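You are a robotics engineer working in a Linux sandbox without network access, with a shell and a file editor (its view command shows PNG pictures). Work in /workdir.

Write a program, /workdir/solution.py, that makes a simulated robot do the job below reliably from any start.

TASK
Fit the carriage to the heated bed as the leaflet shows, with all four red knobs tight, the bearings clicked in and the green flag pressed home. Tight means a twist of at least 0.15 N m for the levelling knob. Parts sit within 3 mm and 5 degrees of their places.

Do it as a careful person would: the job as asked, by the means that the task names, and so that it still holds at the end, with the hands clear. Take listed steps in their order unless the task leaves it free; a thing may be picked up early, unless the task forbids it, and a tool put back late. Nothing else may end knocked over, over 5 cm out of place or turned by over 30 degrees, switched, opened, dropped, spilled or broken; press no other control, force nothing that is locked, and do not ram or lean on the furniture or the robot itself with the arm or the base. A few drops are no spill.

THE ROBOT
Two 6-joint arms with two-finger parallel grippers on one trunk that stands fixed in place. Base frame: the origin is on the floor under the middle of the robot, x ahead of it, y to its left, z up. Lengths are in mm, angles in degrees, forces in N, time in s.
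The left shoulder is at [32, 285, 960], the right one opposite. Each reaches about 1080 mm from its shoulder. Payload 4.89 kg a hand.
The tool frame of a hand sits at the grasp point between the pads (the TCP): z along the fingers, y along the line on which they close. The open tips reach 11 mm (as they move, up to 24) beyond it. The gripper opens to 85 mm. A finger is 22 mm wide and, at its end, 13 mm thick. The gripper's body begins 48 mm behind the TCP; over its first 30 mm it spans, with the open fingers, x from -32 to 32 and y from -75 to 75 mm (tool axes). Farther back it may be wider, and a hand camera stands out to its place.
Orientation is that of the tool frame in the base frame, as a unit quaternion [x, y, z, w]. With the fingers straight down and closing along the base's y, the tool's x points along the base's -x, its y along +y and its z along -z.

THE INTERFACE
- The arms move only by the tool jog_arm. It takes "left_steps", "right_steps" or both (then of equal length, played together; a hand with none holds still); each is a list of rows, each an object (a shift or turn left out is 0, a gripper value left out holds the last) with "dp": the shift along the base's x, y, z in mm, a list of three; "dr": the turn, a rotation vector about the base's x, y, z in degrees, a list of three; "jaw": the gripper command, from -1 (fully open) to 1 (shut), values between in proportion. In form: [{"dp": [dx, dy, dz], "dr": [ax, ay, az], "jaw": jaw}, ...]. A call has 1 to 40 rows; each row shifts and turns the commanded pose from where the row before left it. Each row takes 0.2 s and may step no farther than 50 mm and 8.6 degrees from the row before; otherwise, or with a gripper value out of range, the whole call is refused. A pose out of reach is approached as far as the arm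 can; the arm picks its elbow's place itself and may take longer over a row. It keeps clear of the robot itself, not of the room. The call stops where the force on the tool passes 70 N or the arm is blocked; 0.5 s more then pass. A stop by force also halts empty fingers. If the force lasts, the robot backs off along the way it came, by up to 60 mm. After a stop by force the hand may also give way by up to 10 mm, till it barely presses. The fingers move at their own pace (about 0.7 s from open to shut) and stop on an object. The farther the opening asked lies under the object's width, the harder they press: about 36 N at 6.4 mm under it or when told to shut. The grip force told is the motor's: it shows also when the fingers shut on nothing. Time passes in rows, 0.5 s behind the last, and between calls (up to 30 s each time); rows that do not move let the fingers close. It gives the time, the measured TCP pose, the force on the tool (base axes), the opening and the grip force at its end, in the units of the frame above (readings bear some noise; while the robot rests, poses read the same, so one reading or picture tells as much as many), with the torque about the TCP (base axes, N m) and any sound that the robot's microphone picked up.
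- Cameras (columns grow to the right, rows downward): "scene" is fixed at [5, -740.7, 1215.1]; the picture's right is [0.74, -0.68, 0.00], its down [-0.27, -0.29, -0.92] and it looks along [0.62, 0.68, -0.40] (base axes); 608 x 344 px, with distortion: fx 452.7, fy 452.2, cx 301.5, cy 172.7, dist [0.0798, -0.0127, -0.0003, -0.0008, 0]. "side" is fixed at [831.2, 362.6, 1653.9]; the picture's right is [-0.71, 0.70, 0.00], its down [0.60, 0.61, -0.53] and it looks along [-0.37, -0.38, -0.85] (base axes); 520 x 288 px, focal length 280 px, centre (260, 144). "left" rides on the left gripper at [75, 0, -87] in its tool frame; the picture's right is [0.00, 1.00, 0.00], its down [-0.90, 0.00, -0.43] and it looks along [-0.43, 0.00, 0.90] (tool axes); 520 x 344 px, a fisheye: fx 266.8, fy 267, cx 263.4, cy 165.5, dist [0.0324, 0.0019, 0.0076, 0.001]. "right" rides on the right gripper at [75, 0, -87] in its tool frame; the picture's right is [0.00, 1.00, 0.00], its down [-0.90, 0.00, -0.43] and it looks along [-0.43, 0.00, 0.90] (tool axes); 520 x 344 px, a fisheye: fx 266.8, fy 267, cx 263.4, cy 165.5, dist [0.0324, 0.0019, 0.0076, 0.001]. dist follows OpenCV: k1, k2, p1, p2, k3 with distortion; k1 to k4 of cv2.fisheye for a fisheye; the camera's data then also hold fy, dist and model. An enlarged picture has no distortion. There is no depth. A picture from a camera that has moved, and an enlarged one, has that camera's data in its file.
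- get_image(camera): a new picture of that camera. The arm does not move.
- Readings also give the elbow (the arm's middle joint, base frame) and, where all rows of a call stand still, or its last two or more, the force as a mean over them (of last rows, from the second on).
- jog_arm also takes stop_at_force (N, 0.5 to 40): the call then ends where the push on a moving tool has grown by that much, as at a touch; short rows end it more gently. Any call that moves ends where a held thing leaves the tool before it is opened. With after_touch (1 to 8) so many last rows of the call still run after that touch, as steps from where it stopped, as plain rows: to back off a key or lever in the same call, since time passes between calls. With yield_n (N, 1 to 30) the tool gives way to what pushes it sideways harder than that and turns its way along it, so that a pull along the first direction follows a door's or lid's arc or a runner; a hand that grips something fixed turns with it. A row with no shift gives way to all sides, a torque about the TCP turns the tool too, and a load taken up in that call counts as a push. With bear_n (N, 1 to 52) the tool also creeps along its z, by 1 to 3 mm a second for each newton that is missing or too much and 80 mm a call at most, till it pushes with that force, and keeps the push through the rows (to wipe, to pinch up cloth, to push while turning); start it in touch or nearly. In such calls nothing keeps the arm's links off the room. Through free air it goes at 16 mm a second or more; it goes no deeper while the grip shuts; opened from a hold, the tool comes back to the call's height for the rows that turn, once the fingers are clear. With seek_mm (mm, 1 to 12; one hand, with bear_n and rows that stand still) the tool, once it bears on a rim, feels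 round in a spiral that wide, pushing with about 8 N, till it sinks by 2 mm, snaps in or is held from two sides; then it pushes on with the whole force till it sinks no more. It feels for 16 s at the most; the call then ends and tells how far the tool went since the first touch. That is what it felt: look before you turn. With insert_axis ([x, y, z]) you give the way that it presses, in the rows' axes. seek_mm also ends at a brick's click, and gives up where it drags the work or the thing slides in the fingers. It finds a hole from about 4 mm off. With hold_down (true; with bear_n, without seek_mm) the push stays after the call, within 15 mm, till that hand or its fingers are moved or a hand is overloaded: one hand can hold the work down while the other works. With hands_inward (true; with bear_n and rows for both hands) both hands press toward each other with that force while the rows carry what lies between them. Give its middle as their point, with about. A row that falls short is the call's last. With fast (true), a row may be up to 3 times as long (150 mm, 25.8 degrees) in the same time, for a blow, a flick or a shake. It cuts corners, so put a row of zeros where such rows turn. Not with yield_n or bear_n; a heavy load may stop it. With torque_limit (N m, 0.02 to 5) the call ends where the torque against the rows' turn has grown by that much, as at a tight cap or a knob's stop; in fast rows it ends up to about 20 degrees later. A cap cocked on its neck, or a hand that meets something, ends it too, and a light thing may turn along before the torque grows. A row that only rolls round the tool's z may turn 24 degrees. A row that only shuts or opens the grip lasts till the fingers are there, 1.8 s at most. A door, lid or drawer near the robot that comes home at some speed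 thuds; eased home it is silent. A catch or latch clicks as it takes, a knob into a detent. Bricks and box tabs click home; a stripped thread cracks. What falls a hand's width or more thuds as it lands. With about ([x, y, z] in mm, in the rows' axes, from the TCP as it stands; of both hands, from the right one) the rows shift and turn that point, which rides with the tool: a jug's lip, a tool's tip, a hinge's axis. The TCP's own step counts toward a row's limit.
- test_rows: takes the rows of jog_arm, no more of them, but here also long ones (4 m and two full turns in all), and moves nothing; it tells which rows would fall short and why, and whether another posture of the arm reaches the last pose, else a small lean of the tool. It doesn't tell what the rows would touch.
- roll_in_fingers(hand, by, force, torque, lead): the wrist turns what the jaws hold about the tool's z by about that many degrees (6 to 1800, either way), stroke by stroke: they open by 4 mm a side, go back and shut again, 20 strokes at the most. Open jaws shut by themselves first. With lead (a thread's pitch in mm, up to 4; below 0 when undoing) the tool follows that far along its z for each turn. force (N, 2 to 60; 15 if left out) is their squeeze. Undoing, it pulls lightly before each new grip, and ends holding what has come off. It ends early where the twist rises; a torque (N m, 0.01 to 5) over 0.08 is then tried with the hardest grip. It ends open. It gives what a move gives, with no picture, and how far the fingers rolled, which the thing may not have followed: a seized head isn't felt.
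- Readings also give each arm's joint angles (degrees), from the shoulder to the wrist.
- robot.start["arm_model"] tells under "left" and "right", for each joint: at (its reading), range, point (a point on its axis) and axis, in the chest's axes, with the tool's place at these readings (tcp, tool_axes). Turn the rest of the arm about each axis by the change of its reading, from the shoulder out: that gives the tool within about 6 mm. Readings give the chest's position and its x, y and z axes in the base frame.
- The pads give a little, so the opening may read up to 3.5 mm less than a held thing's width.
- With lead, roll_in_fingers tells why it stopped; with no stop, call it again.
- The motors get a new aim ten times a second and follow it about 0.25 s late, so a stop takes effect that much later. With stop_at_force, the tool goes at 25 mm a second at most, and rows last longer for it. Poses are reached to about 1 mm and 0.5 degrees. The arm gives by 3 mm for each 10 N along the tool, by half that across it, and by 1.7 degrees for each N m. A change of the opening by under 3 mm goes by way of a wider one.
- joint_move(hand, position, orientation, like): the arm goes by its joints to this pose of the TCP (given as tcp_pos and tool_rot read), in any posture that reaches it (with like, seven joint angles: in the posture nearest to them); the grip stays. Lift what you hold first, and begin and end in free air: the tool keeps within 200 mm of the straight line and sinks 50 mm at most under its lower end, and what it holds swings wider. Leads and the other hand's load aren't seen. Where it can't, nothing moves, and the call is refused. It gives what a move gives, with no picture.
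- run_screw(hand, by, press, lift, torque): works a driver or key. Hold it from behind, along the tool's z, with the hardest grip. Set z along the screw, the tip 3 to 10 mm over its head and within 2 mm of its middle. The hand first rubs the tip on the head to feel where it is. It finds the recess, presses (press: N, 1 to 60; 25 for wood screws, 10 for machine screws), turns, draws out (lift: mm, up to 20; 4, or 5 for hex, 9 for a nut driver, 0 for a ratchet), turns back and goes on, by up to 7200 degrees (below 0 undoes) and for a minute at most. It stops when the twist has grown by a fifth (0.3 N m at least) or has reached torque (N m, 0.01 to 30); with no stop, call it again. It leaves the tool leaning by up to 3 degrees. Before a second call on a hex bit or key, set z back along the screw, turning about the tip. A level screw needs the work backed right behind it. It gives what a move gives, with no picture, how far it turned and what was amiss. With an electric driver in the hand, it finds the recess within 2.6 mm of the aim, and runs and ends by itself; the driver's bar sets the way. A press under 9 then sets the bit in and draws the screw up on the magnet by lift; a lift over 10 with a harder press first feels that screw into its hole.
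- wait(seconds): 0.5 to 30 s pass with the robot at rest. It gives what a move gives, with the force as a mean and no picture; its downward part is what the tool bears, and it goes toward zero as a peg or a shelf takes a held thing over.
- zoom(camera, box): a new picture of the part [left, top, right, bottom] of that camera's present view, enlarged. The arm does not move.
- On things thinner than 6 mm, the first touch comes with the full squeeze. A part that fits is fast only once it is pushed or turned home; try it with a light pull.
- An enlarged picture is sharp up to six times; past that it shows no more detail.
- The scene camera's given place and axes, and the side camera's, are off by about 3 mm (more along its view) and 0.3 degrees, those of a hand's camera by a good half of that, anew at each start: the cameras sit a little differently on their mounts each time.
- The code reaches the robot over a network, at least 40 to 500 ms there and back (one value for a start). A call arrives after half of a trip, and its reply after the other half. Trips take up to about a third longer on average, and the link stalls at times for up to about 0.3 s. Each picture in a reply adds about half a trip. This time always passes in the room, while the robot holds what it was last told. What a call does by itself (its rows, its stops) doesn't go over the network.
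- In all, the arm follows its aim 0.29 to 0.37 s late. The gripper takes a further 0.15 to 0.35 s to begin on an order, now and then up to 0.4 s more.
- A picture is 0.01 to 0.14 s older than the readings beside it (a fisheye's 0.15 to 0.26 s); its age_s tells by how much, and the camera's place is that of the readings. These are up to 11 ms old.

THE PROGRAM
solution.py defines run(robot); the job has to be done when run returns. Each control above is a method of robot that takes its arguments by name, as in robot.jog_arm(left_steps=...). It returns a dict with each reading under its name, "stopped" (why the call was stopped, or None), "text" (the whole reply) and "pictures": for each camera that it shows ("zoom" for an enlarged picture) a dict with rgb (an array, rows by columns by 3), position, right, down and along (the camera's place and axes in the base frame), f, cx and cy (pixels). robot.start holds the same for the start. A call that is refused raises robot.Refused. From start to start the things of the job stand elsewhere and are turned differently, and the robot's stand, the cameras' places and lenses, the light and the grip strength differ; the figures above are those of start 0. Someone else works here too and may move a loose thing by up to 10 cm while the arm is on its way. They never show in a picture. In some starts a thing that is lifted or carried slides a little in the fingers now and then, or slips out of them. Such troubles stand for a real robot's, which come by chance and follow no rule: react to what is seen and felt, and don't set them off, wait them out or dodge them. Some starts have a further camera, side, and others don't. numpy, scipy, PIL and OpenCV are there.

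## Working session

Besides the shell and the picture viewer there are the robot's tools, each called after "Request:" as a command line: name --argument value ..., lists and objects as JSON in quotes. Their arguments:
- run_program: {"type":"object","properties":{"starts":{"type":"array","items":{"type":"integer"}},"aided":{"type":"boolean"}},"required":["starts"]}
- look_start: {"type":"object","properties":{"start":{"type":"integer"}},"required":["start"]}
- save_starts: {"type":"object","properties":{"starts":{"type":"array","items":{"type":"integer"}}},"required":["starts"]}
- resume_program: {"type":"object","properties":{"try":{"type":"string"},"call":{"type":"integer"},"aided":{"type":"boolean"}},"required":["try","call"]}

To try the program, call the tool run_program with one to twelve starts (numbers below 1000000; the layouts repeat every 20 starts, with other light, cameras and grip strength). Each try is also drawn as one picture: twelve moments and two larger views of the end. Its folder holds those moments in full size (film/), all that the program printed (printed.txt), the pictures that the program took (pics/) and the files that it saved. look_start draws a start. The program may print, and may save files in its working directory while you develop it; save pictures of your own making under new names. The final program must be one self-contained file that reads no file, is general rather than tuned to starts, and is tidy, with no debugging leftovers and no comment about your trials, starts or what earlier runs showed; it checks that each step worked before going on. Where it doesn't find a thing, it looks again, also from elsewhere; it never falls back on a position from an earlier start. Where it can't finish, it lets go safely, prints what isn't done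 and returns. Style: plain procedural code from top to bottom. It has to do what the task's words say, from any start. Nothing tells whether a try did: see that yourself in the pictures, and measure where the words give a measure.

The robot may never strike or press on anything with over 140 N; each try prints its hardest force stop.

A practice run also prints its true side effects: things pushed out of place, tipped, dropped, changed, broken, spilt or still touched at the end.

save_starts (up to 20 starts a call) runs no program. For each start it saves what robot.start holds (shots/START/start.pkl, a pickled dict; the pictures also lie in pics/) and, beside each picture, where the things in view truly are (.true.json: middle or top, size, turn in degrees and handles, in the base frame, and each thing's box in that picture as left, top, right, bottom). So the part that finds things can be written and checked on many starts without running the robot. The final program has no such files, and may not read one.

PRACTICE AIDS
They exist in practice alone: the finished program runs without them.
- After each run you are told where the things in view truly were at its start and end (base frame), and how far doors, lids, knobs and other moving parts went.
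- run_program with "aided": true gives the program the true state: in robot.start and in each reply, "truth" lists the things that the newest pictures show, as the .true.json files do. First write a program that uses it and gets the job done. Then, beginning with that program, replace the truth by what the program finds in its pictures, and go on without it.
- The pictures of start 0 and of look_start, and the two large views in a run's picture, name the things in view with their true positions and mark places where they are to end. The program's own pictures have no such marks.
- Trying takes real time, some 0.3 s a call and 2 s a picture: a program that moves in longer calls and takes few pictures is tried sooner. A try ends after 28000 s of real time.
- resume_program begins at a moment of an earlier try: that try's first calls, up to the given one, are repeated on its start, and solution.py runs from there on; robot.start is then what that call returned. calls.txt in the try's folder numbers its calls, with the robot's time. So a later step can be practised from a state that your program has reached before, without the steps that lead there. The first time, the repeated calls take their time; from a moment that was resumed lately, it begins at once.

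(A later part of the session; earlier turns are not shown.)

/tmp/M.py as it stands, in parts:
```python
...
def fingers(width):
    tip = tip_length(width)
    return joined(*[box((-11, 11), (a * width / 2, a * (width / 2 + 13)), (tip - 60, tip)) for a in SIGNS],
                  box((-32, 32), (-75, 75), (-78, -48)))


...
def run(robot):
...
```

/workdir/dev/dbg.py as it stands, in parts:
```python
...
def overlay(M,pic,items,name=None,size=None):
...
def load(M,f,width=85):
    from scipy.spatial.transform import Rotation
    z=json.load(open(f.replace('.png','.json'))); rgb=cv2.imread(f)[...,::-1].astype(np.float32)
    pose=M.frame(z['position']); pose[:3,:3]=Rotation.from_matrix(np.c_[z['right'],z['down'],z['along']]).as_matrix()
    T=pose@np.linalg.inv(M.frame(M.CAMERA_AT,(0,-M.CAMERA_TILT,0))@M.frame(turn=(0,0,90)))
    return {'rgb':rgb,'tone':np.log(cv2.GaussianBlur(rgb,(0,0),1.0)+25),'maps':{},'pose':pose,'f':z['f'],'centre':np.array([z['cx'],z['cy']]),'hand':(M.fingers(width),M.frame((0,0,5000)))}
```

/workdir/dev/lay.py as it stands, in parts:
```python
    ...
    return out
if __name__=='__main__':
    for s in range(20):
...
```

```bash
cd /workdir; cat dev/p6_grasp.py dev/p7_fit.py dev/tail.py dev/mk.sh
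```

```text
# ---------------------------------------------------------------- grasping

# the point between the pads, how far below it the fingertips reach (deepest and least), and the width along each closing axis
GRIPS = {
    "strain relief": ((12, 6, 12), (3.2, 1), {1: 14}),
    "short spacer": ((0, 0, 0), (4.5, -1), {1: 16}),
    "long spacer": ((0, 0, 0), (6, -1), {1: 16}),
    "carriage": ((0, 0, 15), (6, 2), {0: 36}),
    "knob": ((0, 0, 0), (3.2, 0), {1: 40}),
    "bearing": ((0, 0, 0), (4.8, 2.5), {1: 15}),
    "flag": ((0, 0, 16), (5, 1), {0: 10, 1: 18}),
}


def unspun(kind, held):
    """How a round part is turned about its own axis doesn't matter: turn it square to the fingers."""
    if kind not in ROUND:
        return held
    return held @ upright(0, 0, 0, heading(held[1 if abs(held[1, 2]) < 0.7 else 0, :2]) - 90)


def like_seats(kind, seat):
    """The seat in all the turns that the part's symmetry allows."""
    if kind in ROUND:
        return [seat @ upright(0, 0, 0, spin) @ frame(turn=(flip, 0, 0)) for spin in range(0, 360, 15) for flip in (0, 180)]
    return [seat, seat @ upright(0, 0, 0, 180)] if kind == "flag" else [seat]


def grasp_poses(part):
    """The ways to take hold of the part, as (cost, tool pose, width) triples."""
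    kind, pose = part["kind"], part["pose"]
    point, depths, widths = GRIPS[kind]
    closings = [(sign * pose[:3, axis], width) for axis, width in widths.items() for sign in SIGNS]
    asides = (0, 4, -4)
    if kind in ROUND:
        level, spins = pose @ upright(0, 0, 0, heading(pose[2, :2])), range(0, 360, 15)
        if abs(pose[2, 2]) < 0.85:
            spins, depths, asides = (0, 180, 8, -8, 172, 188), (max(4.8, depths[0] - 0.5), 2.5), (0, 4, -4, 11, -11)
            closings = [(sign * pose[:3, 2], np.ptp(SHAPES[kind]["edges"][:, 2])) for sign in SIGNS]
        else:
            closings = []
        closings += [((level @ upright(0, 0, 0, spin))[:3, 1], widths[1]) for spin in spins]
    for closing, width in (item for item in closings if abs(item[0][2]) < 0.55):
        across = np.cross(closing, (0, 0, -1)) / math.hypot(*closing[:2])
        square = frame(place(pose, point))
        square[:3, :3] = np.c_[across, closing, np.cross(across, closing)]
        for pitch, rank, aside in itertools.product((0, 10, -10, 20, -20, 32, -32, 45, -45), range(3), asides):
            a = math.radians(pitch)
            bite = (np.interp(rank, (0, 2), depths) - 11 * abs(math.sin(a)) + aside * math.sin(a)) / math.cos(a)
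            if bite > -4:
                grasp = square @ frame(turn=(0, pitch, 0)) @ frame((aside, 0, bite - tip_length(width)))
                yield 1.5 * rank + 0.6 * abs(aside) + 0.05 * abs(pitch) + 0.1 * norm(lean_of(grasp)), grasp, width


def reach_cost(hand, pose):
    return abs(wrist_turn(hand, pose)) / 150 + max(0, stretch(hand, pose) - 760) / 30 if in_reach(hand, pose) else math.inf


def crowding(hand, pose, width, others):
    gap = clearance(hand, pose, width, others)
    return math.inf if gap < 0.8 else 0.7 * max(0, 6 - gap) + 0.05 * (25 - gap)


def plan_release(hand, kind, held, width, seats, others):
    """The best of the like seats for a part held this way, as a (cost, seat) pair."""
    back, best = inv(unspun(kind, held)), (math.inf, None)
    for cost, seat in sorted(((0.1 * norm(lean_of(seat @ back)), seat) for seat in seats), key=first):
        if cost > min(6.2, best[0]):
            break
        cost += reach_cost(hand, seat @ back)
        if cost < best[0]:
            best = min(best, (cost + crowding(hand, seat @ back, width + 6, others), seat), key=first)
    return best


def plan_grasp(part, seat):
    """The best grasp that also lets the part be set on the seat; None if there is none."""
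    kind, others, own = part["kind"], obstacles(part), [(SHAPES[part["kind"]], part["pose"])]
    seats, best, releases = like_seats(kind, seat), {"cost": 24.0}, {}
    for (cost, pose, width), hand in itertools.product(sorted(grasp_poses(part), key=first), HANDS):
        if cost + 3 > best["cost"]:
            break
        cost += reach_cost(hand, pose) + norm(aim[hand][:3, 3] - pose[:3, 3]) / 400
        held = inv(pose) @ part["pose"]
        key = (hand, (unspun(kind, held).round(1) + 0.0).tobytes())
        if cost + releases.get(key, 0) >= best["cost"]:
            continue
        extra, spare = min(((0.3 * (11 - spare) + crowding(hand, pose, width + spare, others), spare) for spare in (11, 6)), key=first)
        if cost + extra < best["cost"] and clearance(hand, pose, width + spare, own) > 0.8:
            if key not in releases:
                releases[key] = plan_release(hand, kind, held, width, seats, others)[0]
            if cost + extra + releases[key] < best["cost"]:
                best = {"cost": cost + extra + releases[key], "kind": kind, "hand": hand, "pose": pose, "width": width, "open": width + spare}
    return best if "hand" in best else None


def holds(load):
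    return abs(opening(load["hand"]) - load["width"] + 0.7) < 2.6


def picture_of(robot, hand, kind, pose):
    return take_picture(robot, hand, middle_of(kind, pose), radius_of(kind) + 10)


def between_fingers(picture, load):
    """Where the picture shows the part in the tool's frame, also if it has slid; None if it isn't there."""
    kind, at = load["kind"], picture["hand"][1]
    shape, axes, pose = SHAPES[kind], at[:3, :3], at @ load["held"]
    steady = search(shape, [pose], [picture], (3, 2, 0), 0.5, axes)[0][1]
    steady, share = fit(shape, steady, [picture], (2, 2, 0.15, 0.5, 1, 1.5), axes, reaches=(1.0, 0.6, 0.4, 0.4))
    slant = min(4.0, 120 / radius_of(kind))
    pivot = at @ frame((0, 0, tip_length(load["width"]) - 6))
    poses = [pivot @ frame(turn=(0, slant * k, 0)) @ inv(pivot) @ pose for k in range(-5, 6)]
    slid = max((fit(shape, start, [picture], (2, 1, 2, 1, 4, 1.5), axes, reaches=(1.0, 0.6, 0.4, 0.4))
                for _, start in search(shape, poses, [picture], (7, 1, 7), 1.0, axes)[:3]), key=lambda item: item[1])
    pose, share = slid if slid[1] > share + 0.1 else (steady, share)
    return inv(at) @ pose if share * colour_share(picture, kind, pose) > 0.45 else None


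def pick_up(robot, part, load):
    """Go down round the part, looking at it on the way, and lift it. False if it isn't in the hand then."""
    kind, hand, pose = part["kind"], load["hand"], part["pose"]
    use(robot, hand)
    set_opening(robot, hand, load["open"])
    travel(robot, hand, shifted(load["pose"], (0, 0, 48)))
    forget(part)
    for height, pace in ((8, 5), (0, 2.5)):
        picture = picture_of(robot, hand, kind, pose)
        pose = search(SHAPES[kind], [pose], [picture], (4, 4, 0), 0.6)[0][1]
        pose, share = fit(SHAPES[kind], pose, [picture], ON_BENCH, reaches=(0.8, 0.5, 0.4))
        if share * colour_share(picture, kind, pose) < 0.35:
            break
        goal = shifted(load["pose"], middle_of(kind, pose) - middle_of(kind, part["pose"]) + (0, 0, height))
        off = goal[:3, 3] - tool(hand)[:3, 3]
        move(robot, hand, shifted(aim[hand], off * (1, 1, 0)), shifted(aim[hand], off), pace=pace, stop_at_force=5)
        if tool(hand)[2, 3] - goal[2, 3] > 2.2:
            break
    else:
        load.update(held=inv(tool(hand)) @ pose, home=tool(hand))
        load["held"][1, 3] -= place(load["held"], GRIPS[kind][0])[1]
        set_opening(robot, hand, 0)
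        if holds(load):
            if not move(robot, hand, shifted(aim[hand], (0, 0, 12)), pace=3):
                move(robot, hand, shifted(aim[hand], (0, 0, 30)), pace=10)
            return holds(load)
        set_opening(robot, hand, load["open"])
    move(robot, hand, shifted(aim[hand], (0, 0, 48)), pace=10)
    return False


def push_down(robot, hand, goal, force):
    """Go down till the hand presses with this force. Returns how far above the goal it stands."""
    move(robot, hand, shifted(aim[hand], (0, 0, goal[2, 3] - tool(hand)[2, 3] - 2 - 0.35 * force)), pace=1.5, stop_at_force=force)
    return tool(hand)[2, 3] - goal[2, 3]


def let_go(robot, load):
    """Ease the push off first, so that the arm doesn't spring back while the fingers open."""
    hand = load["hand"]
    jog(robot, hand, [{}, {}])
    for _ in range(5):
        push = now[hand + "_mean force"][2]
        if push < 2:
            break
        move(robot, hand, shifted(aim[hand], (0, 0, 0.25 * (push - 1))), pace=1.5)
    set_opening(robot, hand, load["width"] + 6)
    move(robot, hand, shifted(aim[hand], (0, 0, 20)), pace=5)
    move(robot, hand, shifted(aim[hand], (0, 0, 30)), pace=15)


def bench_seats(part):
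    """Poses for the part on a free spot of the bench, the way up that it is fitted first."""
    spot, yaw = free_spot(part), heading(part["pose"][:3, 1]) - 60
    return [at_rest(part["kind"], way, spot, yaw) for way in (LOOKS[part["kind"]][3][0][0], part["way"])]


def set_down(robot, load, seats):
    """Set the load down on the first of the seats that the hand gets to, or else where it was taken."""
    kind, hand, goal = load["kind"], load["hand"], load["home"]
    for seat in seats[::-1]:
        seat = plan_release(hand, kind, load["held"], load["width"], like_seats(kind, seat), obstacles())[1]
        goal = goal if seat is None else seat @ inv(unspun(kind, load["held"]))
    if not travel(robot, hand, shifted(goal, (0, 0, 20)), load):
        push_down(robot, hand, goal, 4)
    let_go(robot, load)


# ---------------------------------------------------------------- fitting the parts

# the part, what it is fitted to, and its seat there
STEPS = [
    ("strain relief", "bed", upright(-69, 79, 6)),
    ("short spacer", "bed", upright(*STUDS[0], 17)),
    *[("long spacer", "bed", upright(*stud, 15)) for stud in STUDS[1:]],
    ("carriage", "bed", upright(0, 0, 24)),
    *[("knob", "bed", upright(*STUDS[k], 33.5)) for k in (0, 2, 1, 3)],
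    *[("bearing", "carriage", upright(*at, 13.2) @ LYING) for at in CRADLES],
    ("flag", "carriage", upright(*SOCKET, 4.6)),
]

# how high over its seat a part first meets what it goes onto, how high it stays when it is pushed on, and the push
FITS = {"strain relief": (36, 0, 8), "short spacer": (32, 0, 8), "long spacer": (36, 0, 8), "carriage": (18, 0, 10),
        "knob": (14, 4.7, 8), "bearing": (10, 0, 8), "flag": (8.4, 0, 17)}
HOME = 1.8
TIGHT = 0.28


def measure_base(robot, hand, base, point, others=()):
    """The bed can shift a little in its blocks, and the carriage on its studs: measure it anew from where the hand is."""
    picture = take_picture(robot, hand, point, 115 if base["kind"] == "bed" else 60)
    others = [*others, *[(SHAPES[thing["kind"]], thing["pose"]) for thing in things if thing["kind"] in COUNTS and thing is not base]]
    pose = search(SHAPES[base["kind"]], [base["pose"]], [picture], (1.5, 1.5, 0), 0.5, others=others)[0][1]
    pose, share = fit(SHAPES[base["kind"]], pose, [picture], (0.5, 0.5, 0.1, 0.005, 0.005, 0.1), others=others, reaches=(0.8, 0.5, 0.4))
    if share > 0.5:
        base["pose"] = pose


def line_up(robot, load, base, seat, rise):
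    """Bring the load over its seat and measure both there. Returns the tool's goal; None if the load is lost or sits badly."""
    kind, hand = load["kind"], load["hand"]
    for _ in range(4):
        chosen = plan_release(hand, kind, load["held"], load["width"], like_seats(kind, base["pose"] @ seat), obstacles())[1]
        if chosen is None:
            return None
        over, chosen = shifted(chosen @ inv(unspun(kind, load["held"])), (0, 0, rise + 7)), inv(base["pose"]) @ chosen
        if travel(robot, hand, over, load):
            jog(robot, hand, [{}] * 4)
        held = between_fingers(picture_of(robot, hand, kind, tool(hand) @ load["held"]), load) if holds(load) else None
        if held is None:
            return None
        load["held"] = held
        measure_base(robot, hand, base, place(base["pose"], seat[:3, 3]), [(SHAPES[kind], tool(hand) @ held)])
        goal = base["pose"] @ chosen @ inv(unspun(kind, held))
        if norm(goal[:2, 3] - tool(hand)[:2, 3]) < 3.5 and norm(turn_between(goal, tool(hand))) < 4:
            return goal
    return None


def insert(robot, load, base, seat):
    """Push the load onto its seat, feeling for the way in if it meets something. False if it won't go on or is lost."""
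    hand, (meets, stays, force) = load["hand"], FITS[load["kind"]]
    for _ in range(4):
        goal = line_up(robot, load, base, shifted(seat, (0, 0, stays)), meets - stays)
        if goal is None:
            return False
        over = shifted(goal, (0, 0, meets - stays + 3))
        settle(robot, hand, over, 0.25)
        sounds.clear()
        gap = push_down(robot, hand, goal, force)
        if gap > HOME and holds(load):
            jog(robot, hand, [{}] * 3, bear_n=10, seek_mm=3, insert_axis=[0, 0, -1])
            aim[hand] = tool(hand)
            gap = push_down(robot, hand, goal, max(4, force - now[hand + "_contact_force"][2]))
        if gap <= HOME or not holds(load):
            return holds(load)
        move(robot, hand, shifted(aim[hand], (0, 0, over[2, 3] + 4 - aim[hand][2, 3])), pace=3)
    return False


def roll(robot, hand, step, count, sink=0.0, **options):
    """Turn the hand about the vertical in count steps. Returns why it was stopped, if it was."""
    aim[hand] = nudged(aim[hand], np.array([0, 0, -sink, 0, 0, step]) * count, np.eye(3))
    return jog(robot, hand, [{"dp": [0, 0, -sink], "dr": [0, 0, step]}] * count + [{}, {}], **options)


def tighten(robot, load, seat):
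    """Screw the held knob down, stroke by stroke, till it takes the twist."""
    hand = load["hand"]
    middle = np.r_[(tool(hand) @ load["held"])[:2, 3], seat[2, 3] - 2.5 + tip_length(40)]
    for _ in range(14):
        set_opening(robot, hand, 48)
        move(robot, hand, shifted(aim[hand], (0, 0, 15)), pace=15)
        start = pointing(middle, 0)
        start = pointing(middle, 150 - wrist_turn(hand, start))
        move(robot, hand, pointing(middle + (0, 0, 16), tool_yaw(aim[hand])))
        back = wrist_turn(hand, start) - wrist_turn(hand, aim[hand])
        roll(robot, hand, back / math.ceil(abs(back) / 24 + 0.01), math.ceil(abs(back) / 24 + 0.01))
        move(robot, hand, start, pace=5, stop_at_force=8)
        settle(robot, hand, start, 0.5)
        set_opening(robot, hand, 0)
        if not holds(load):
            return False
        if roll(robot, hand, -24, 12, 0.09, torque_limit=0.15):
            while abs(now[hand + "_moment"][2]) < TIGHT and wrist_turn(hand, aim[hand]) > -160:
                roll(robot, hand, -3, 1)
            if abs(now[hand + "_moment"][2]) >= TIGHT:
                return True
    return False


def seated(robot, hand, kind, seat):
    """Where a picture shows the part on its seat; None if it isn't home."""
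    shape, others = SHAPES[kind], [(SHAPES[thing["kind"]], thing["pose"]) for thing in things]
    poses = [seat @ upright(0, 0, 0, spin) for spin in (range(0, 25, 3) if kind == "knob" else [0])]
    for yaws in (None, bed_yaws(), bed_yaws()[1:]):
        size = radius_of(kind)
        pictures = (look_down(robot, [hand], middle_of(kind, seat), 160 + 1.2 * size, size + 10, yaws, [26]) if yaws
                    else [picture_of(robot, hand, kind, seat)])
        for picture in pictures:
            pose = search(shape, poses, [picture], (1, 1, 6), 0.5, others=others)[0][1]
            pose, share = fit(shape, pose, [picture], (0.3, 0.3, 1, 0.2, 0.2, 1), others=others, reaches=(0.8, 0.5, 0.4))
            if share * colour_share(picture, kind, pose) > 0.35 and norm(pose[:3, 3] - seat[:3, 3]) < 2.3:
                return pose
    return None


def try_part(robot, part, base, seat):
    """Measure the part, take it and fit it. Returns None if that worked, or else where to look for it now."""
    kind, point, size = part["kind"], middle_of(part["kind"], part["pose"]), radius_of(part["kind"])
    pictures = look_down(robot, hands_for(point), point, 160 + 1.2 * size, 1.1 * size + 28, bed_yaws(), (0, 26))
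    if not pictures or not locate(part, pictures):
        misses.append((kind, point[:2]))
        return point
    load = plan_grasp(part, base["pose"] @ shifted(seat, (0, 0, FITS[kind][1])))
    direct, stops = load is not None, bench_seats(part)
    for stop in stops:
        load = load or plan_grasp(part, stop)
    if not load:
        misses.append((kind, point[:2]))
        return point
    hand = load["hand"]
    if pick_up(robot, part, load):
        if direct and insert(robot, load, base, seat):
            fast = kind != "knob" or tighten(robot, load, base["pose"] @ seat)
            let_go(robot, load)
            pose = seated(robot, hand, kind, base["pose"] @ seat) if fast and not any("pop" in sound for sound in sounds) else None
            if pose is not None:
                things.append({"kind": kind, "pose": pose})
                return None
        elif opening(hand) > 3:
            set_down(robot, load, stops)
    return place(tool(hand), (0, 0, 20))


def fit_part(robot, kind, base, seat):
    """Fetch a part of this kind and fit it; after a mishap, find it again and start over."""
    near = base["pose"][:3, 3]
    for _ in range(10):
        look_for(robot, kind, near)
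        if not likely(kind):
            break
        part = max(likely(kind), key=lambda part: min(part["score"], 0.2) - norm(part["pose"][:3, 3] - near) / 5000)
        near = try_part(robot, part, base, seat)
        forget(part)
        if near is None:
            return True
        near = np.r_[near[:2], known("bench")[0]["pose"][2, 3]]
        look_at(robot, near)
    return False


def prepare(robot):
    """Find the bed and what stands round it, and tune both arms to it. Returns what is amiss, if anything."""
    if not find_bed(robot):
        return "the heated bed was not found"
    find_fixtures(robot)
    for hand in HANDS[::-1]:
        bed = calibrate(robot, hand)
        bed = calibrate(robot, hand) if bed is None else bed
        if bed is None:
            return "the heated bed could not be measured"
        if hand == "right":
            for kind in ("bench", "bed"):
                known(kind)[0]["pose"] = bed
        offset[hand] = known("bed")[0]["pose"] @ inv(bed)
        aim[hand] = offset[hand] @ aim[hand]
    for point in bench_points():
        look_at(robot, point)
    return None


def run(robot):
    note(robot.start)
    for hand in HANDS:
        offset[hand], mount[hand] = np.eye(4), np.eye(4)
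        aim[hand], lens[hand], arm[hand] = tool(hand), robot.start["pictures"][hand], robot.start["arm_model"][hand]
    amiss = prepare(robot)
    todo = list(STEPS)
    while todo and not amiss:
        kind, base, seat = todo[0]
        if fit_part(robot, kind, known(base)[0], seat):
            todo.pop(0)
        else:
            amiss = f"the {kind} could not be fitted"
    for hand in HANDS:
        travel(robot, hand, rest_pose(hand))
    print(f"Not done: {amiss}. Still to be fitted: {', '.join(step[0] for step in todo)}." if amiss else "All parts are fitted.")


# ---- development log
import pickle, time, traceback
_LOGF=open('log.txt','w'); _REC=[]; _N=[0]
def _ps(T): return str(np.round(T[:3,3],1).tolist()).replace(' ','')+str(np.round(turn_between(np.eye(4),T),1).tolist()).replace(' ','')
def _r(v,n=1): return str(np.round(v,n).tolist()).replace(' ','')
def _log(*a): print(f"{now.get('t',0):.0f}",*a,file=_LOGF,flush=True)
def _wrap(name,after):
    f=globals()[name]
    def g(*a,**k):
        before=(a[2]['pose'].copy() if name=='measure_base' else None); t=time.process_time()
        r=f(*a,**k); after(r,a,k,before,time.process_time()-t); return r
    globals()[name]=g
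_LAST={}
def _pic(r,a,k,b,t):
    r['n']=_N[0]; _N[0]+=1; _REC.append({'n':r['n'],'pose':r['pose'],'f':r['f'],'centre':r['centre'],'tool':r['hand'][1],'open':opening(a[1]),'fits':[],'t':now['t']})
_wrap('take_picture',_pic)
def _fit(r,a,k,b,t):
    kind=[n for n,s in SHAPES.items() if s is a[0]][0]; _LAST['share']=r[1]; _LAST['pose']=r[0]; _LAST['n']=a[2][-1]['n']
    for p in a[2]: _REC[p['n']]['fits']=_REC[p['n']]['fits'][-7:]+[(kind,r[0],r[1])]
    caller=traceback.extract_stack(limit=3)[0].name
    if caller in('pick_up','seated'): _log('   ',caller,f"#{_LAST['n']} share {r[1]:.2f} col {colour_share(a[2][0],kind,r[0]):.2f}")
    if caller=='between_fingers': _LAST['steady']=r
_wrap('fit',_fit)
def _jog(r,a,k,b,t):
    h=a[1]; heard=[l for l in now['text'].splitlines() if l.startswith('heard') or 'first touch' in l]
    if heard or (r and not any(w in str(r) for w in('as much as was asked','torque grew'))): _log('    JOG',h,str(r)[:110],heard,_r(tool(h)[:3,3]),'open',opening(h),'F',now[h+'_contact_force'])
_wrap('jog',_jog)
_wrap('locate',lambda r,a,k,b,t:_log('  locate',a[0]['kind'],f"#{a[1][0]['n']} sc {a[0]['score']:.2f}",r,_ps(a[0]['pose']),f"top {top_of(a[0]['kind'],a[0]['pose']):.1f} cpu {t:.0f}"))
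_wrap('plan_grasp',lambda r,a,k,b,t:_log('  plan',r and f"{r['hand']} cost {r['cost']:.1f} w {r['width']} open {r['open']} lean {norm(lean_of(r['pose'])):.0f}",f'cpu {t:.0f}'))
_wrap('pick_up',lambda r,a,k,b,t:_log('  pick',r,'open',opening(a[2]['hand'])))
def _bf(r,a,k,b,t):
    _log('  inhand',f"#{a[0]['n']} steady {_LAST['steady'][1]:.2f}",None if r is None else 'd '+_r(r[:3,3]-a[1]['held'][:3,3])+_r(turn_between(a[1]['held'],r))+(' SLID' if not np.allclose(a[0]['hand'][1]@r,_LAST['steady'][0]) else ''))
    if r is not None: _REC[a[0]['n']]['fits'].append((a[1]['kind'],a[0]['hand'][1]@r,1))
_wrap('between_fingers',_bf)
_wrap('measure_base',lambda r,a,k,b,t:_log('  base',f"#{_LAST['n']} {_LAST['share']:.2f}",_ps(inv(b)@a[2]['pose'])))
_wrap('push_down',lambda r,a,k,b,t:_log('  push gap',round(r,1),'xy',_r(tool(a[1])[:2,3]-a[2][:2,3]),'F',now.get(a[1]+'_mean force'),[s for s in sounds]))
_wrap('tighten',lambda r,a,k,b,t:_log('  tighten',r,now[a[1]['hand']+'_moment']))
_wrap('roll',lambda r,a,k,b,t:(a[2]==-24 or a[2]==-3) and _log('    roll',a[2],bool(r),'M',now[a[1]+'_moment'][2],'F',now.get(a[1]+'_mean force'),'open',opening(a[1])))
_wrap('seated',lambda r,a,k,b,t:_log('  seated',a[2],None if r is None else _r(r[:3,3]-a[3][:3,3])))
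_wrap('set_down',lambda r,a,k,b,t:_log('  SET DOWN'))
_wrap('take_stock',lambda r,a,k,b,t:_log('  stock',f"#{a[0]['n']} cpu {t:.0f}",[(p['kind'][:2],round(p['score'],2)) for kk in COUNTS for p in likely(kk)] if now['t']>125 else ''))
_wrap('try_part',lambda r,a,k,b,t:_log('TRY',a[1]['kind'],'ok' if r is None else 'FAILED'))
_wrap('calibrate',lambda r,a,k,b,t:_log('calibrate',a[1],r is not None and _ps(r),_ps(mount[a[1]])))
_run=run
def run(robot):
    try: _run(robot)
    finally:
        _log('END cpu',round(time.process_time())); pickle.dump({'rec':_REC,'things':things},open('rec.pkl','wb'))
cd /workdir; cat dev/p[1-9]_*.py > /tmp/M.py
if [ "$1" = dev ]; then cat /tmp/M.py dev/tail.py > solution.py; fi
if [ "$1" = final ]; then cp /tmp/M.py solution.py; fi
```

```bash
cd /workdir; cut -c1-220 runs/016_start40/log.txt; cat runs/016_start40/printed.txt
```

```text
52 calibrate right [445.1,20.5,740.1][0.1,-0.0,-90.1] [-0.9,0.3,-0.6][-0.1,0.1,-0.1]
90 calibrate left [445.7,21.0,740.0][0.1,-0.0,-90.0] [-0.5,-0.1,3.3][-0.2,0.1,-0.0]
96   stock #14 cpu 6 
106   stock #15 cpu 5 
114   stock #16 cpu 5 
124   stock #17 cpu 4 
138   stock #18 cpu 2 [('ca', np.float64(0.67)), ('kn', np.float64(0.68)), ('kn', np.float64(0.58)), ('kn', np.float64(0.33)), ('kn', np.float64(0.21)), ('st', np.float64(0.68)), ('lo', np.float64(0.71)), ('lo', np.float
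144   stock #19 cpu 2 [('ca', np.float64(0.67)), ('kn', np.float64(0.68)), ('kn', np.float64(0.58)), ('kn', np.float64(0.58)), ('kn', np.float64(0.34)), ('st', np.float64(0.68)), ('lo', np.float64(0.71)), ('lo', np.float
161   locate strain relief #20 sc 0.68 True [565.8,245.5,740.1][-0.0,0.0,-90.6] top 756.1 cpu 1
161   plan left cost 5.0 w 14 open 25 lean 0 cpu 0
170     pick_up #22 share 0.94 col 1.00
175     pick_up #23 share 0.91 col 1.00
184   pick True open 13.8
187   inhand #24 steady 0.99 d [0.2,0.9,0.0][0.1,0.2,0.0]
187   base #25 0.98 [-0.1,-0.0,-0.0][-0.0,0.0,0.0]
207   push gap 0.1 xy [0.3,-0.3] F [-0.13, 0.07, 0.01] []
215     seated #26 share 0.98 col 0.87
215   seated strain relief [0.3,-0.9,-1.7]
215 TRY strain relief ok
231   locate short spacer #27 sc 0.52 True [668.7,-126.3,747.1][0.0,-0.0,0.0] top 754.1 cpu 1
231   plan right cost 2.9 w 16 open 27 lean 0 cpu 0
239     pick_up #29 share 0.87 col 1.00
243     pick_up #30 share 0.87 col 1.00
253   pick True open 15.9
258   inhand #31 steady 0.73 d [-2.3,-0.3,2.3][-0.0,-1.3,-0.0] SLID
258   base #32 0.84 [0.3,-0.1,-0.0][0.0,0.0,0.0]
267   inhand #33 steady 0.89 d [1.3,0.5,-0.0][0.1,0.0,0.0]
267   base #34 0.92 [-0.3,-0.4,0.0][-0.0,0.0,0.0]
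282   push gap 29.1 xy [1.1,0.6] F [-0.19, 0.29, 0.16] []
289     JOG right stopped in row 3 (right hand): it sank and bears again, or is held from two sides; the commanded pose is now t ['the right tool went since the first touch: [-0.3, -2.1, -32.0]'] [522.8,97.5,775.9] open 
290   push gap -3.2 xy [0.7,-1.5] F [-0.2, -0.36, 2.57] []
305     seated #35 share 0.81 col 1.00
305   seated short spacer [0.1,0.5,0.9]
305 TRY short spacer ok
313   locate long spacer #36 sc 0.67 True [422.1,-112.9,749.1][0.0,-0.0,0.0] top 758.1 cpu 1
313   plan right cost 2.5 w 16 open 27 lean 0 cpu 0
319     pick_up #38 share 0.81 col 1.00
323     pick_up #39 share 0.86 col 1.00
333   pick True open 16.2
336   inhand #40 steady 0.84 d [-0.9,0.5,0.0][-0.0,-0.2,0.0]
336   base #41 0.86 [0.3,0.1,-0.0][-0.0,-0.0,0.0]
351   push gap 33.6 xy [-0.1,0.8] F [0.25, -0.04, -0.06] []
360     JOG right stopped in row 3 (right hand): it sank and bears again, or is held from two sides; the commanded pose is now t ['the right tool went since the first touch: [0.5, -1.2, 0.0]'] [522.4,-59.3,772.9] open 16
362   push gap -0.8 xy [0.4,-0.8] F [-0.5, -0.33, 5.45] []
370     seated #42 share 0.95 col 1.00
373     seated #43 share 0.95 col 1.00
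373   seated long spacer [-0.1,-0.9,-0.3]
373 TRY long spacer ok
380   locate long spacer #44 sc 0.71 True [332.0,-199.2,749.1][0.0,-0.0,0.0] top 758.1 cpu 1
380   plan right cost 1.5 w 16 open 27 lean 0 cpu 0
387     pick_up #46 share 0.82 col 1.00
391     pick_up #47 share 0.81 col 1.00
400   pick True open 16.1
404   inhand #48 steady 0.84 d [-1.7,0.6,0.0][-0.1,-0.1,-0.0]
404   base #49 0.79 [0.6,0.5,-0.0][0.0,-0.0,-0.0]
419   push gap 34.4 xy [0.0,0.3] F [0.09, 0.24, 0.12] []
424     JOG right stopped in row 3 (right hand): it sank and bears again, or is held from two sides; the commanded pose is now t ['the right tool went since the first touch: [-0.1, 0.1, -34.6]'] [366.9,-58.5,772.7] open 
426   push gap -0.2 xy [-0.1,0.3] F [-0.1, 0.59, 4.28] []
434     seated #50 share 0.70 col 1.00
438     seated #51 share 1.00 col 1.00
438   seated long spacer [0.4,-0.4,-1.0]
438 TRY long spacer ok
445   locate long spacer #52 sc 0.67 True [476.4,-296.7,749.1][0.0,-0.0,0.0] top 758.1 cpu 1
445   plan right cost 1.6 w 16 open 27 lean 0 cpu 0
452     pick_up #54 share 0.84 col 1.00
456     pick_up #55 share 0.89 col 1.00
466   pick True open 16.3
470   inhand #56 steady 0.82 d [-0.7,-0.1,0.0][0.0,-0.4,0.0]
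470   base #57 0.94 [0.7,-0.8,-0.0][-0.0,-0.0,-0.0]
490   push gap -0.5 xy [0.3,-0.1] F [0.21, 0.09, 0.16] []
498     seated #58 share 0.95 col 1.00
502     seated #59 share 0.98 col 1.00
502   seated long spacer [0.5,0.4,-1.1]
502 TRY long spacer ok
517   locate carriage #60 sc 0.67 True [435.7,269.6,740.1][-0.0,0.0,174.7] top 761.9 cpu 2
517   plan left cost 1.3 w 36 open 47 lean 0 cpu 0
527     pick_up #62 share 0.92 col 1.00
532     pick_up #63 share 0.80 col 1.00
541   pick True open 36.4
546   inhand #64 steady 0.84 d [-2.3,1.1,0.0][-0.0,-0.4,0.1]
546   base #65 0.96 [0.0,0.1,-0.0][0.0,-0.0,-0.0]
562   push gap 18.4 xy [0.6,-0.9] F [0.0, -0.06, -2.81] []
566     JOG left stopped in row 3 (left hand): it sank and bears again, or is held from two sides; the commanded pose is now th ['the left tool went since the first touch: [0.1, 1.2, -18.0]'] [443.5,18.0,795.2] open 36.4
568   push gap 0.2 xy [0.5,0.2] F [-0.98, 0.63, 3.13] []
575     seated #66 share 0.87 col 1.00
575   seated carriage [0.1,0.1,-0.5]
575 TRY carriage ok
591   locate knob #67 sc 0.34 True [491.6,-190.6,745.6][-0.0,0.0,12.8] top 751.1 cpu 0
591   plan right cost 1.9 w 40 open 51 lean 0 cpu 0
601     pick_up #69 share 0.91 col 1.00
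605     pick_up #70 share 0.79 col 1.00
614   pick True open 40.1
622   inhand #71 steady 0.89 d [-0.5,0.3,0.0][0.0,0.6,-0.8]
622   base #72 0.91 [-0.4,-0.5,0.0][0.0,-0.0,-0.0]
638   push gap -0.7 xy [0.6,0.3] F [-2.71, 3.04, 6.17] []
656     roll -24 False M 0.0 F [-0.27, -0.08, 2.41] open 40.0
684     roll -24 False M -0.02 F [2.6, -1.0, 2.32] open 39.6
702     roll -24 False M 0.02 F [-2.94, 0.27, 2.89] open 39.1
721     roll -24 False M 0.05 F [-0.91, -0.11, 2.81] open 39.8
747     roll -24 False M 0.05 F [-0.44, -0.4, 0.14] open 39.9
766     roll -24 False M 0.06 F [1.19, 2.71, 1.66] open 40.2
790     roll -24 False M 0.03 F [-2.42, -0.51, 3.25] open 39.8
807     roll -24 True M -0.22 F [-0.18, -0.08, 1.45] open 40.0
809     roll -3 False M 0.29 F [0.43, 1.11, 0.7] open 39.5
809   tighten True [-0.18, 0.19, 0.29]
817     seated #73 share 0.82 col 1.00
817   seated knob [0.1,0.5,0.0]
817 TRY knob ok
824   locate knob #74 sc 0.58 True [383.3,-187.4,745.6][0.0,0.0,19.0] top 751.1 cpu 0
824   plan right cost 1.5 w 40 open 51 lean 0 cpu 0
833     pick_up #76 share 0.96 col 1.00
837     pick_up #77 share 0.94 col 1.00
847   pick True open 39.7
852   inhand #78 steady 0.86 d [-0.2,0.0,-0.0][-0.0,0.4,0.3]
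852   base #79 0.65 [1.5,0.9,0.0][-0.0,-0.0,-0.0]
856   inhand #80 steady 0.87 d [0.1,0.1,0.0][-0.0,0.2,-0.0]
856   base #81 0.74 [0.0,0.1,0.0][0.0,-0.0,-0.0]
860   inhand #82 steady 0.89 d [0.4,0.1,0.0][-0.0,0.4,-0.1]
860   base #83 0.71 [-0.0,-0.2,0.0][-0.0,-0.0,-0.0]
864   inhand #84 steady 0.89 d [0.0,-0.1,0.0][-0.0,0.1,0.0]
864   base #85 0.76 [-0.0,0.3,-0.0][0.0,0.0,0.0]
873   push gap 0.4 xy [-1.8,-1.0] F [0.82, 0.35, -0.6] []
881   SET DOWN
881 TRY knob FAILED
885   stock #86 cpu 2 [('kn', np.float64(0.72)), ('kn', np.float64(0.58)), ('kn', np.float64(0.4)), ('fl', np.float64(0.48)), ('be', np.float64(0.47)), ('be', np.float64(0.39)), ('be', np.float64(0.39))]
893   locate knob #87 sc 0.72 True [371.5,-181.9,746.9][-0.2,4.2,10.3] top 753.8 cpu 0
893   plan right cost 1.0 w 40 open 51 lean 0 cpu 0
899     pick_up #89 share 0.56 col 1.00
903     pick_up #90 share 0.55 col 1.00
913   pick True open 39.2
916   inhand #91 steady 0.75 d [-1.2,0.2,1.0][0.0,-3.2,-0.1] SLID
916   base #92 0.89 [1.0,0.3,-0.0][0.0,-0.0,-0.0]
931   push gap 9.6 xy [-0.0,-0.3] F [0.08, 0.14, -0.47] []
937     JOG right stopped in row 3 (right hand): it sank and bears again, or is held from two sides; the commanded pose is now t ['the right tool went since the first touch: [-0.8, 2.7, -10.3]'] [363.9,-60.0,798.3] open 
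938   push gap -0.8 xy [-0.9,2.4] F [-0.31, -0.02, 6.42] []
955     roll -24 False M 0.04 F [-1.62, -2.27, 3.8] open 39.5
979     roll -24 False M 0.02 F [-1.41, -3.09, 4.02] open 40.2
998     roll -24 False M 0.03 F [-0.59, 0.52, 2.96] open 39.9
1022     roll -24 False M 0.02 F [-1.13, -3.88, 3.22] open 39.5
1040     roll -24 False M 0.03 F [-2.34, -3.49, 6.43] open 39.2
1059     roll -24 False M 0.02 F [-0.48, -2.55, 3.93] open 39.4
1079     roll -24 False M 0.03 F [2.33, -3.3, 0.77] open 39.9
1097     roll -24 True M -0.23 F [-0.53, 0.18, 1.53] open 39.9
1099     roll -3 False M 0.11 F [0.03, -0.21, 0.39] open 39.9
1100     roll -3 False M 0.07 F [-0.2, -0.17, 0.58] open 39.9
1102     roll -3 False M 0.27 F [-0.05, -0.44, 0.42] open 39.9
1104     roll -3 False M 0.12 F [1.69, -1.28, 0.31] open 39.9
1105     roll -3 False M 0.26 F [-0.18, -0.34, 0.04] open 39.9
1107     roll -3 False M 0.01 F [0.15, 0.07, 0.31] open 39.2
1109     roll -3 False M 0.28 F [0.21, -0.45, 0.13] open 39.1
1109   tighten True [-0.02, 0.04, 0.28]
1116     seated #93 share 0.33 col 0.97
1120     seated #94 share 0.28 col 0.95
1125     seated #95 share 0.76 col 1.00
1125   seated knob None
1125 TRY knob FAILED
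1138   stock #96 cpu 2 [('kn', np.float64(0.58)), ('kn', np.float64(0.4)), ('kn', np.float64(0.23)), ('fl', np.float64(0.48)), ('be', np.float64(0.47)), ('be', np.float64(0.39)), ('be', np.float64(0.39))]
1146   locate knob #97 sc 0.23 True [367.5,-57.1,774.0][-1.0,0.4,4.5] top 779.9 cpu 1
1146   plan left cost 1.1 w 40 open 51 lean 0 cpu 0
1155     pick_up #99 share 0.35 col 1.00
1159     pick_up #100 share 0.28 col 0.99
1162   pick False open 51.6
1162 TRY knob FAILED
1168   stock #101 cpu 2 [('kn', np.float64(0.58)), ('kn', np.float64(0.4)), ('kn', np.float64(0.23)), ('fl', np.float64(0.48)), ('be', np.float64(0.47)), ('be', np.float64(0.39)), ('be', np.float64(0.39))]
1177   locate knob #102 sc 0.23 True [367.2,-56.2,773.2][10.8,0.2,4.3] top 782.3 cpu 1
1177   plan left cost 2.7 w 40 open 51 lean 0 cpu 0
1185     pick_up #104 share 0.34 col 1.00
1188   pick False open 51.6
1188 TRY knob FAILED
1194   stock #105 cpu 2 [('kn', np.float64(0.58)), ('kn', np.float64(0.4)), ('kn', np.float64(0.26)), ('fl', np.float64(0.48)), ('be', np.float64(0.47)), ('be', np.float64(0.39)), ('be', np.float64(0.39))]
1203   locate knob #106 sc 0.26 True [367.6,-58.3,773.2][1.4,-21.8,4.2] top 785.4 cpu 0
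1203   plan left cost 3.3 w 40 open 51 lean 0 cpu 0
1209     pick_up #108 share 0.33 col 0.99
1212   pick False open 51.6
1212 TRY knob FAILED
1215   stock #109 cpu 2 [('kn', np.float64(0.58)), ('kn', np.float64(0.4)), ('kn', np.float64(0.25)), ('fl', np.float64(0.48)), ('be', np.float64(0.47)), ('be', np.float64(0.39)), ('be', np.float64(0.39))]
1224   locate knob #110 sc 0.25 True [366.1,-59.5,773.7][-20.9,-3.0,4.3] top 785.8 cpu 1
1224   plan left cost 3.0 w 40 open 51 lean 0 cpu 0
1232     pick_up #112 share 0.35 col 0.99
1235   pick False open 51.6
1235 TRY knob FAILED
1240   stock #113 cpu 2 [('kn', np.float64(0.58)), ('kn', np.float64(0.4)), ('kn', np.float64(0.25)), ('fl', np.float64(0.48)), ('be', np.float64(0.47)), ('be', np.float64(0.39)), ('be', np.float64(0.39))]
1249   locate knob #114 sc 0.25 True [364.0,-59.2,778.8][-20.8,0.7,5.7] top 790.9 cpu 1
1249   plan left cost 3.0 w 40 open 51 lean 0 cpu 0
1256     pick_up #116 share 0.27 col 0.97
1260   pick False open 51.6
1260 TRY knob FAILED
1265   stock #117 cpu 2 [('kn', np.float64(0.58)), ('kn', np.float64(0.4)), ('kn', np.float64(0.23)), ('fl', np.float64(0.48)), ('be', np.float64(0.47)), ('be', np.float64(0.4)), ('be', np.float64(0.39))]
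1274   locate knob #118 sc 0.23 True [367.9,-57.3,773.7][0.3,0.3,3.0] top 779.4 cpu 1
1274   plan left cost 0.9 w 40 open 51 lean 0 cpu 0
1280     pick_up #120 share 0.45 col 1.00
1284     pick_up #121 share 0.35 col 1.00
1294     JOG left stopped in row 5 (left hand): the held thing left the tool; the commanded pose is now the measured one [] [368.0,-56.1,837.6] open 0.0 F [-0.1, -0.3, 0.9]
1294   pick False open 0.0
1294 TRY knob FAILED
1298   stock #122 cpu 2 [('kn', np.float64(0.58)), ('kn', np.float64(0.4)), ('kn', np.float64(0.24)), ('fl', np.float64(0.48)), ('be', np.float64(0.47)), ('be', np.float64(0.39)), ('be', np.float64(0.39))]
1316   locate knob #123 sc 0.24 True [366.6,-58.4,778.5][2.3,-0.3,6.0] top 784.8 cpu 1
1316   plan right cost 1.0 w 40 open 51 lean 0 cpu 0
1324     pick_up #125 share 0.32 col 1.00
1327   pick False open 51.8
1327 TRY knob FAILED
1338   stock #126 cpu 2 [('kn', np.float64(0.58)), ('kn', np.float64(0.4)), ('kn', np.float64(0.26)), ('fl', np.float64(0.48)), ('be', np.float64(0.47)), ('be', np.float64(0.39)), ('be', np.float64(0.39))]
1356   locate knob #127 sc 0.26 True [367.8,-58.2,774.2][1.5,0.7,5.9] top 780.2 cpu 1
1356   plan right cost 1.2 w 40 open 51 lean 0 cpu 0
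1364     pick_up #129 share 0.28 col 1.00
1368   pick False open 51.8
1368 TRY knob FAILED
1380   stock #130 cpu 2 [('kn', np.float64(0.58)), ('kn', np.float64(0.4)), ('kn', np.float64(0.26)), ('fl', np.float64(0.48)), ('be', np.float64(0.47)), ('be', np.float64(0.39)), ('be', np.float64(0.39))]
1391 END cpu 85
Not done: the knob could not be fitted. Still to be fitted: knob, knob, knob, bearing, bearing, bearing, flag.
```

```bash
cd /workdir; cat dev/dbg.py dev/ed.py dev/mont.py; ls runs/016_start40 runs/016_start40/pics | head -30
```

```text
import cv2, numpy as np, pickle
def overlay(M,pic,items,name=None,size=None):
    im=np.ascontiguousarray(pic['rgb'][...,::-1]).astype(np.uint8)
    for it in items:
        shape,pose=it[:2]; col=it[2] if len(it)>2 else (255,255,0)
        if isinstance(shape,str): shape=M.SHAPES[shape]
        e=M.seen_edges(shape,pose,pic)
        if len(e):
            for u in M.project(pic,M.place(pose,e[:,:3])): cv2.circle(im,(int(round(u[0])),int(round(u[1]))),1,col,-1)
    if size: im=cv2.resize(im,(size,size),interpolation=cv2.INTER_AREA)
    if name: cv2.imwrite(name,im)
    return im
def ps(T):
    from scipy.spatial.transform import Rotation
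    return str(np.round(T[:3,3],2).tolist())+' '+str(np.round(Rotation.from_matrix(T[:3,:3]).as_euler('xyz',degrees=True),2).tolist())
def slim(pic): return {**{k:v for k,v in pic.items() if k not in('tone','maps','rgb')},'rgb':pic['rgb'].astype(np.uint8)}
def full(pic):
    rgb=pic['rgb'].astype(np.float32)
    return {**pic,'rgb':rgb,'tone':np.log(cv2.GaussianBlur(rgb,(0,0),1.0)+25),'maps':{}}
_full=full
def full(pic):
    p=_full(pic); sh,T=p['hand']
    if isinstance(sh['solids'],list): p['hand']=({**sh,'solids':np.vstack([np.resize(x,(1,14,4)) for x in sh['solids']]).astype(float)},T)
    return p
import json,glob
def load(M,f,width=85):
    from scipy.spatial.transform import Rotation
    z=json.load(open(f.replace('.png','.json'))); rgb=cv2.imread(f)[...,::-1].astype(np.float32)
    pose=M.frame(z['position']); pose[:3,:3]=Rotation.from_matrix(np.c_[z['right'],z['down'],z['along']]).as_matrix()
    T=pose@np.linalg.inv(M.frame(M.CAMERA_AT,(0,-M.CAMERA_TILT,0))@M.frame(turn=(0,0,90)))
    return {'rgb':rgb,'tone':np.log(cv2.GaussianBlur(rgb,(0,0),1.0)+25),'maps':{},'pose':pose,'f':z['f'],'centre':np.array([z['cx'],z['cy']]),'hand':(M.fingers(width),M.frame((0,0,5000)))}
def sub(f,a,b):
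    f=fn(f); s=open(f).read(); assert s.count(a)==1,(f,a,s.count(a)); open(f,'w').write(s.replace(a,b))
def cut(f,a,b,new):
    f=fn(f); s=open(f).read(); i=s.index(a); j=s.index(b,i+1) if b else len(s); open(f,'w').write(s[:i]+new+s[j:])
def fn(f):
    import glob; return glob.glob(f'/workdir/dev/p{f}_*.py')[0]
def put(name,new):
    "replace the top-level function called name"
    import glob,re
    for f in glob.glob('/workdir/dev/p[1-9]_*.py'):
        s=open(f).read(); m=re.search(r'^def '+name+r'\(.*?(?=\n\n\n|\Z)',s,re.S|re.M)
        if m: open(f,'w').write(s[:m.start()]+new.strip('\n')+(s[m.end():] or '\n')); return
    raise KeyError(name)
import sys, cv2, numpy as np
out=sys.argv[1]; cols=int(sys.argv[2]); sc=float(sys.argv[3]); fs=sys.argv[4:]
ims=[cv2.imread(f) for f in fs]
ims=[cv2.resize(i,None,fx=sc,fy=sc,interpolation=cv2.INTER_AREA if sc<1 else cv2.INTER_CUBIC) for i in ims]
H=max(i.shape[0] for i in ims); W=max(i.shape[1] for i in ims)
rows=(len(ims)+cols-1)//cols
M=np.zeros((rows*H,cols*W,3),np.uint8)
for k,(i,f) in enumerate(zip(ims,fs)):
    y,x=k//cols*H,k%cols*W
    M[y:y+i.shape[0],x:x+i.shape[1]]=i
    cv2.putText(M,'/'.join(f.split('/')[-3::2]),(x+2,y+11),0,0.38,(0,255,255),1)
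cv2.imwrite(out,M)
runs/016_start40:
calls.txt
film
film.png
log.txt
pics
printed.txt
rec.pkl
solution.py

runs/016_start40/pics:
000_left.json
000_left.png
000_right.json
000_right.png
000_scene.json
000_scene.png
000_side.json
000_side.png
004_zoom.json
004_zoom.png
007_zoom.json
007_zoom.png
012_zoom.json
012_zoom.png
014_zoom.json
014_zoom.png
017_zoom.json
017_zoom.png
020_zoom.json
```

```bash
cd /workdir; cat > dev/show.py <<'EOF'
import sys,glob,pickle,cv2,numpy as np
sys.path[:0]=['/tmp','/workdir/dev']
import M,dbg
def pic(run,n):
    rec=pickle.load(open(f'/workdir/runs/{run}/rec.pkl','rb'))['rec'][n]
    f=sorted(glob.glob(f'/workdir/runs/{run}/pics/*_zoom.png'),key=lambda s:int(s.split('/')[-1].split('_')[0]))[n]
    rgb=cv2.imread(f)[...,::-1].astype(np.float32)
    return {'rgb':rgb,'tone':np.log(cv2.GaussianBlur(rgb,(0,0),1.0)+25),'maps':{},'pose':rec['pose'],'f':rec['f'],'centre':rec['centre'],'hand':(M.fingers(rec['open']),rec['tool']),'n':n},rec
if __name__=='__main__':
    out,cols,size=sys.argv[1],int(sys.argv[2]),int(sys.argv[3]); ims=[]
    for a in sys.argv[4:]:
        if '_start' in a: run=a; continue
        raw=a.endswith('r'); n=int(a.rstrip('r'))
        p,rec=pic(run,n)
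        im=dbg.overlay(M,p,[] if raw else [(k,T) for k,T,s in rec['fits'][-1:]])
        s=size/max(im.shape[:2]); im=cv2.resize(im,None,fx=s,fy=s,interpolation=cv2.INTER_AREA)
        c=np.zeros((size,size,3),np.uint8); c[:im.shape[0],:im.shape[1]]=im[:size,:size]
        cv2.putText(c,f'{run[-7:]} #{n}',(2,12),0,0.45,(0,255,255),1); ims.append(c)
    while len(ims)%cols: ims.append(ims[0]*0)
    cv2.imwrite(out,np.vstack([np.hstack(ims[i:i+cols]) for i in range(0,len(ims),cols)]))
EOF
sh dev/mk.sh; python3 dev/show.py /tmp/a.png 3 520 016_start40 78 79 85 93 94 95
```

```text
(no output)
```

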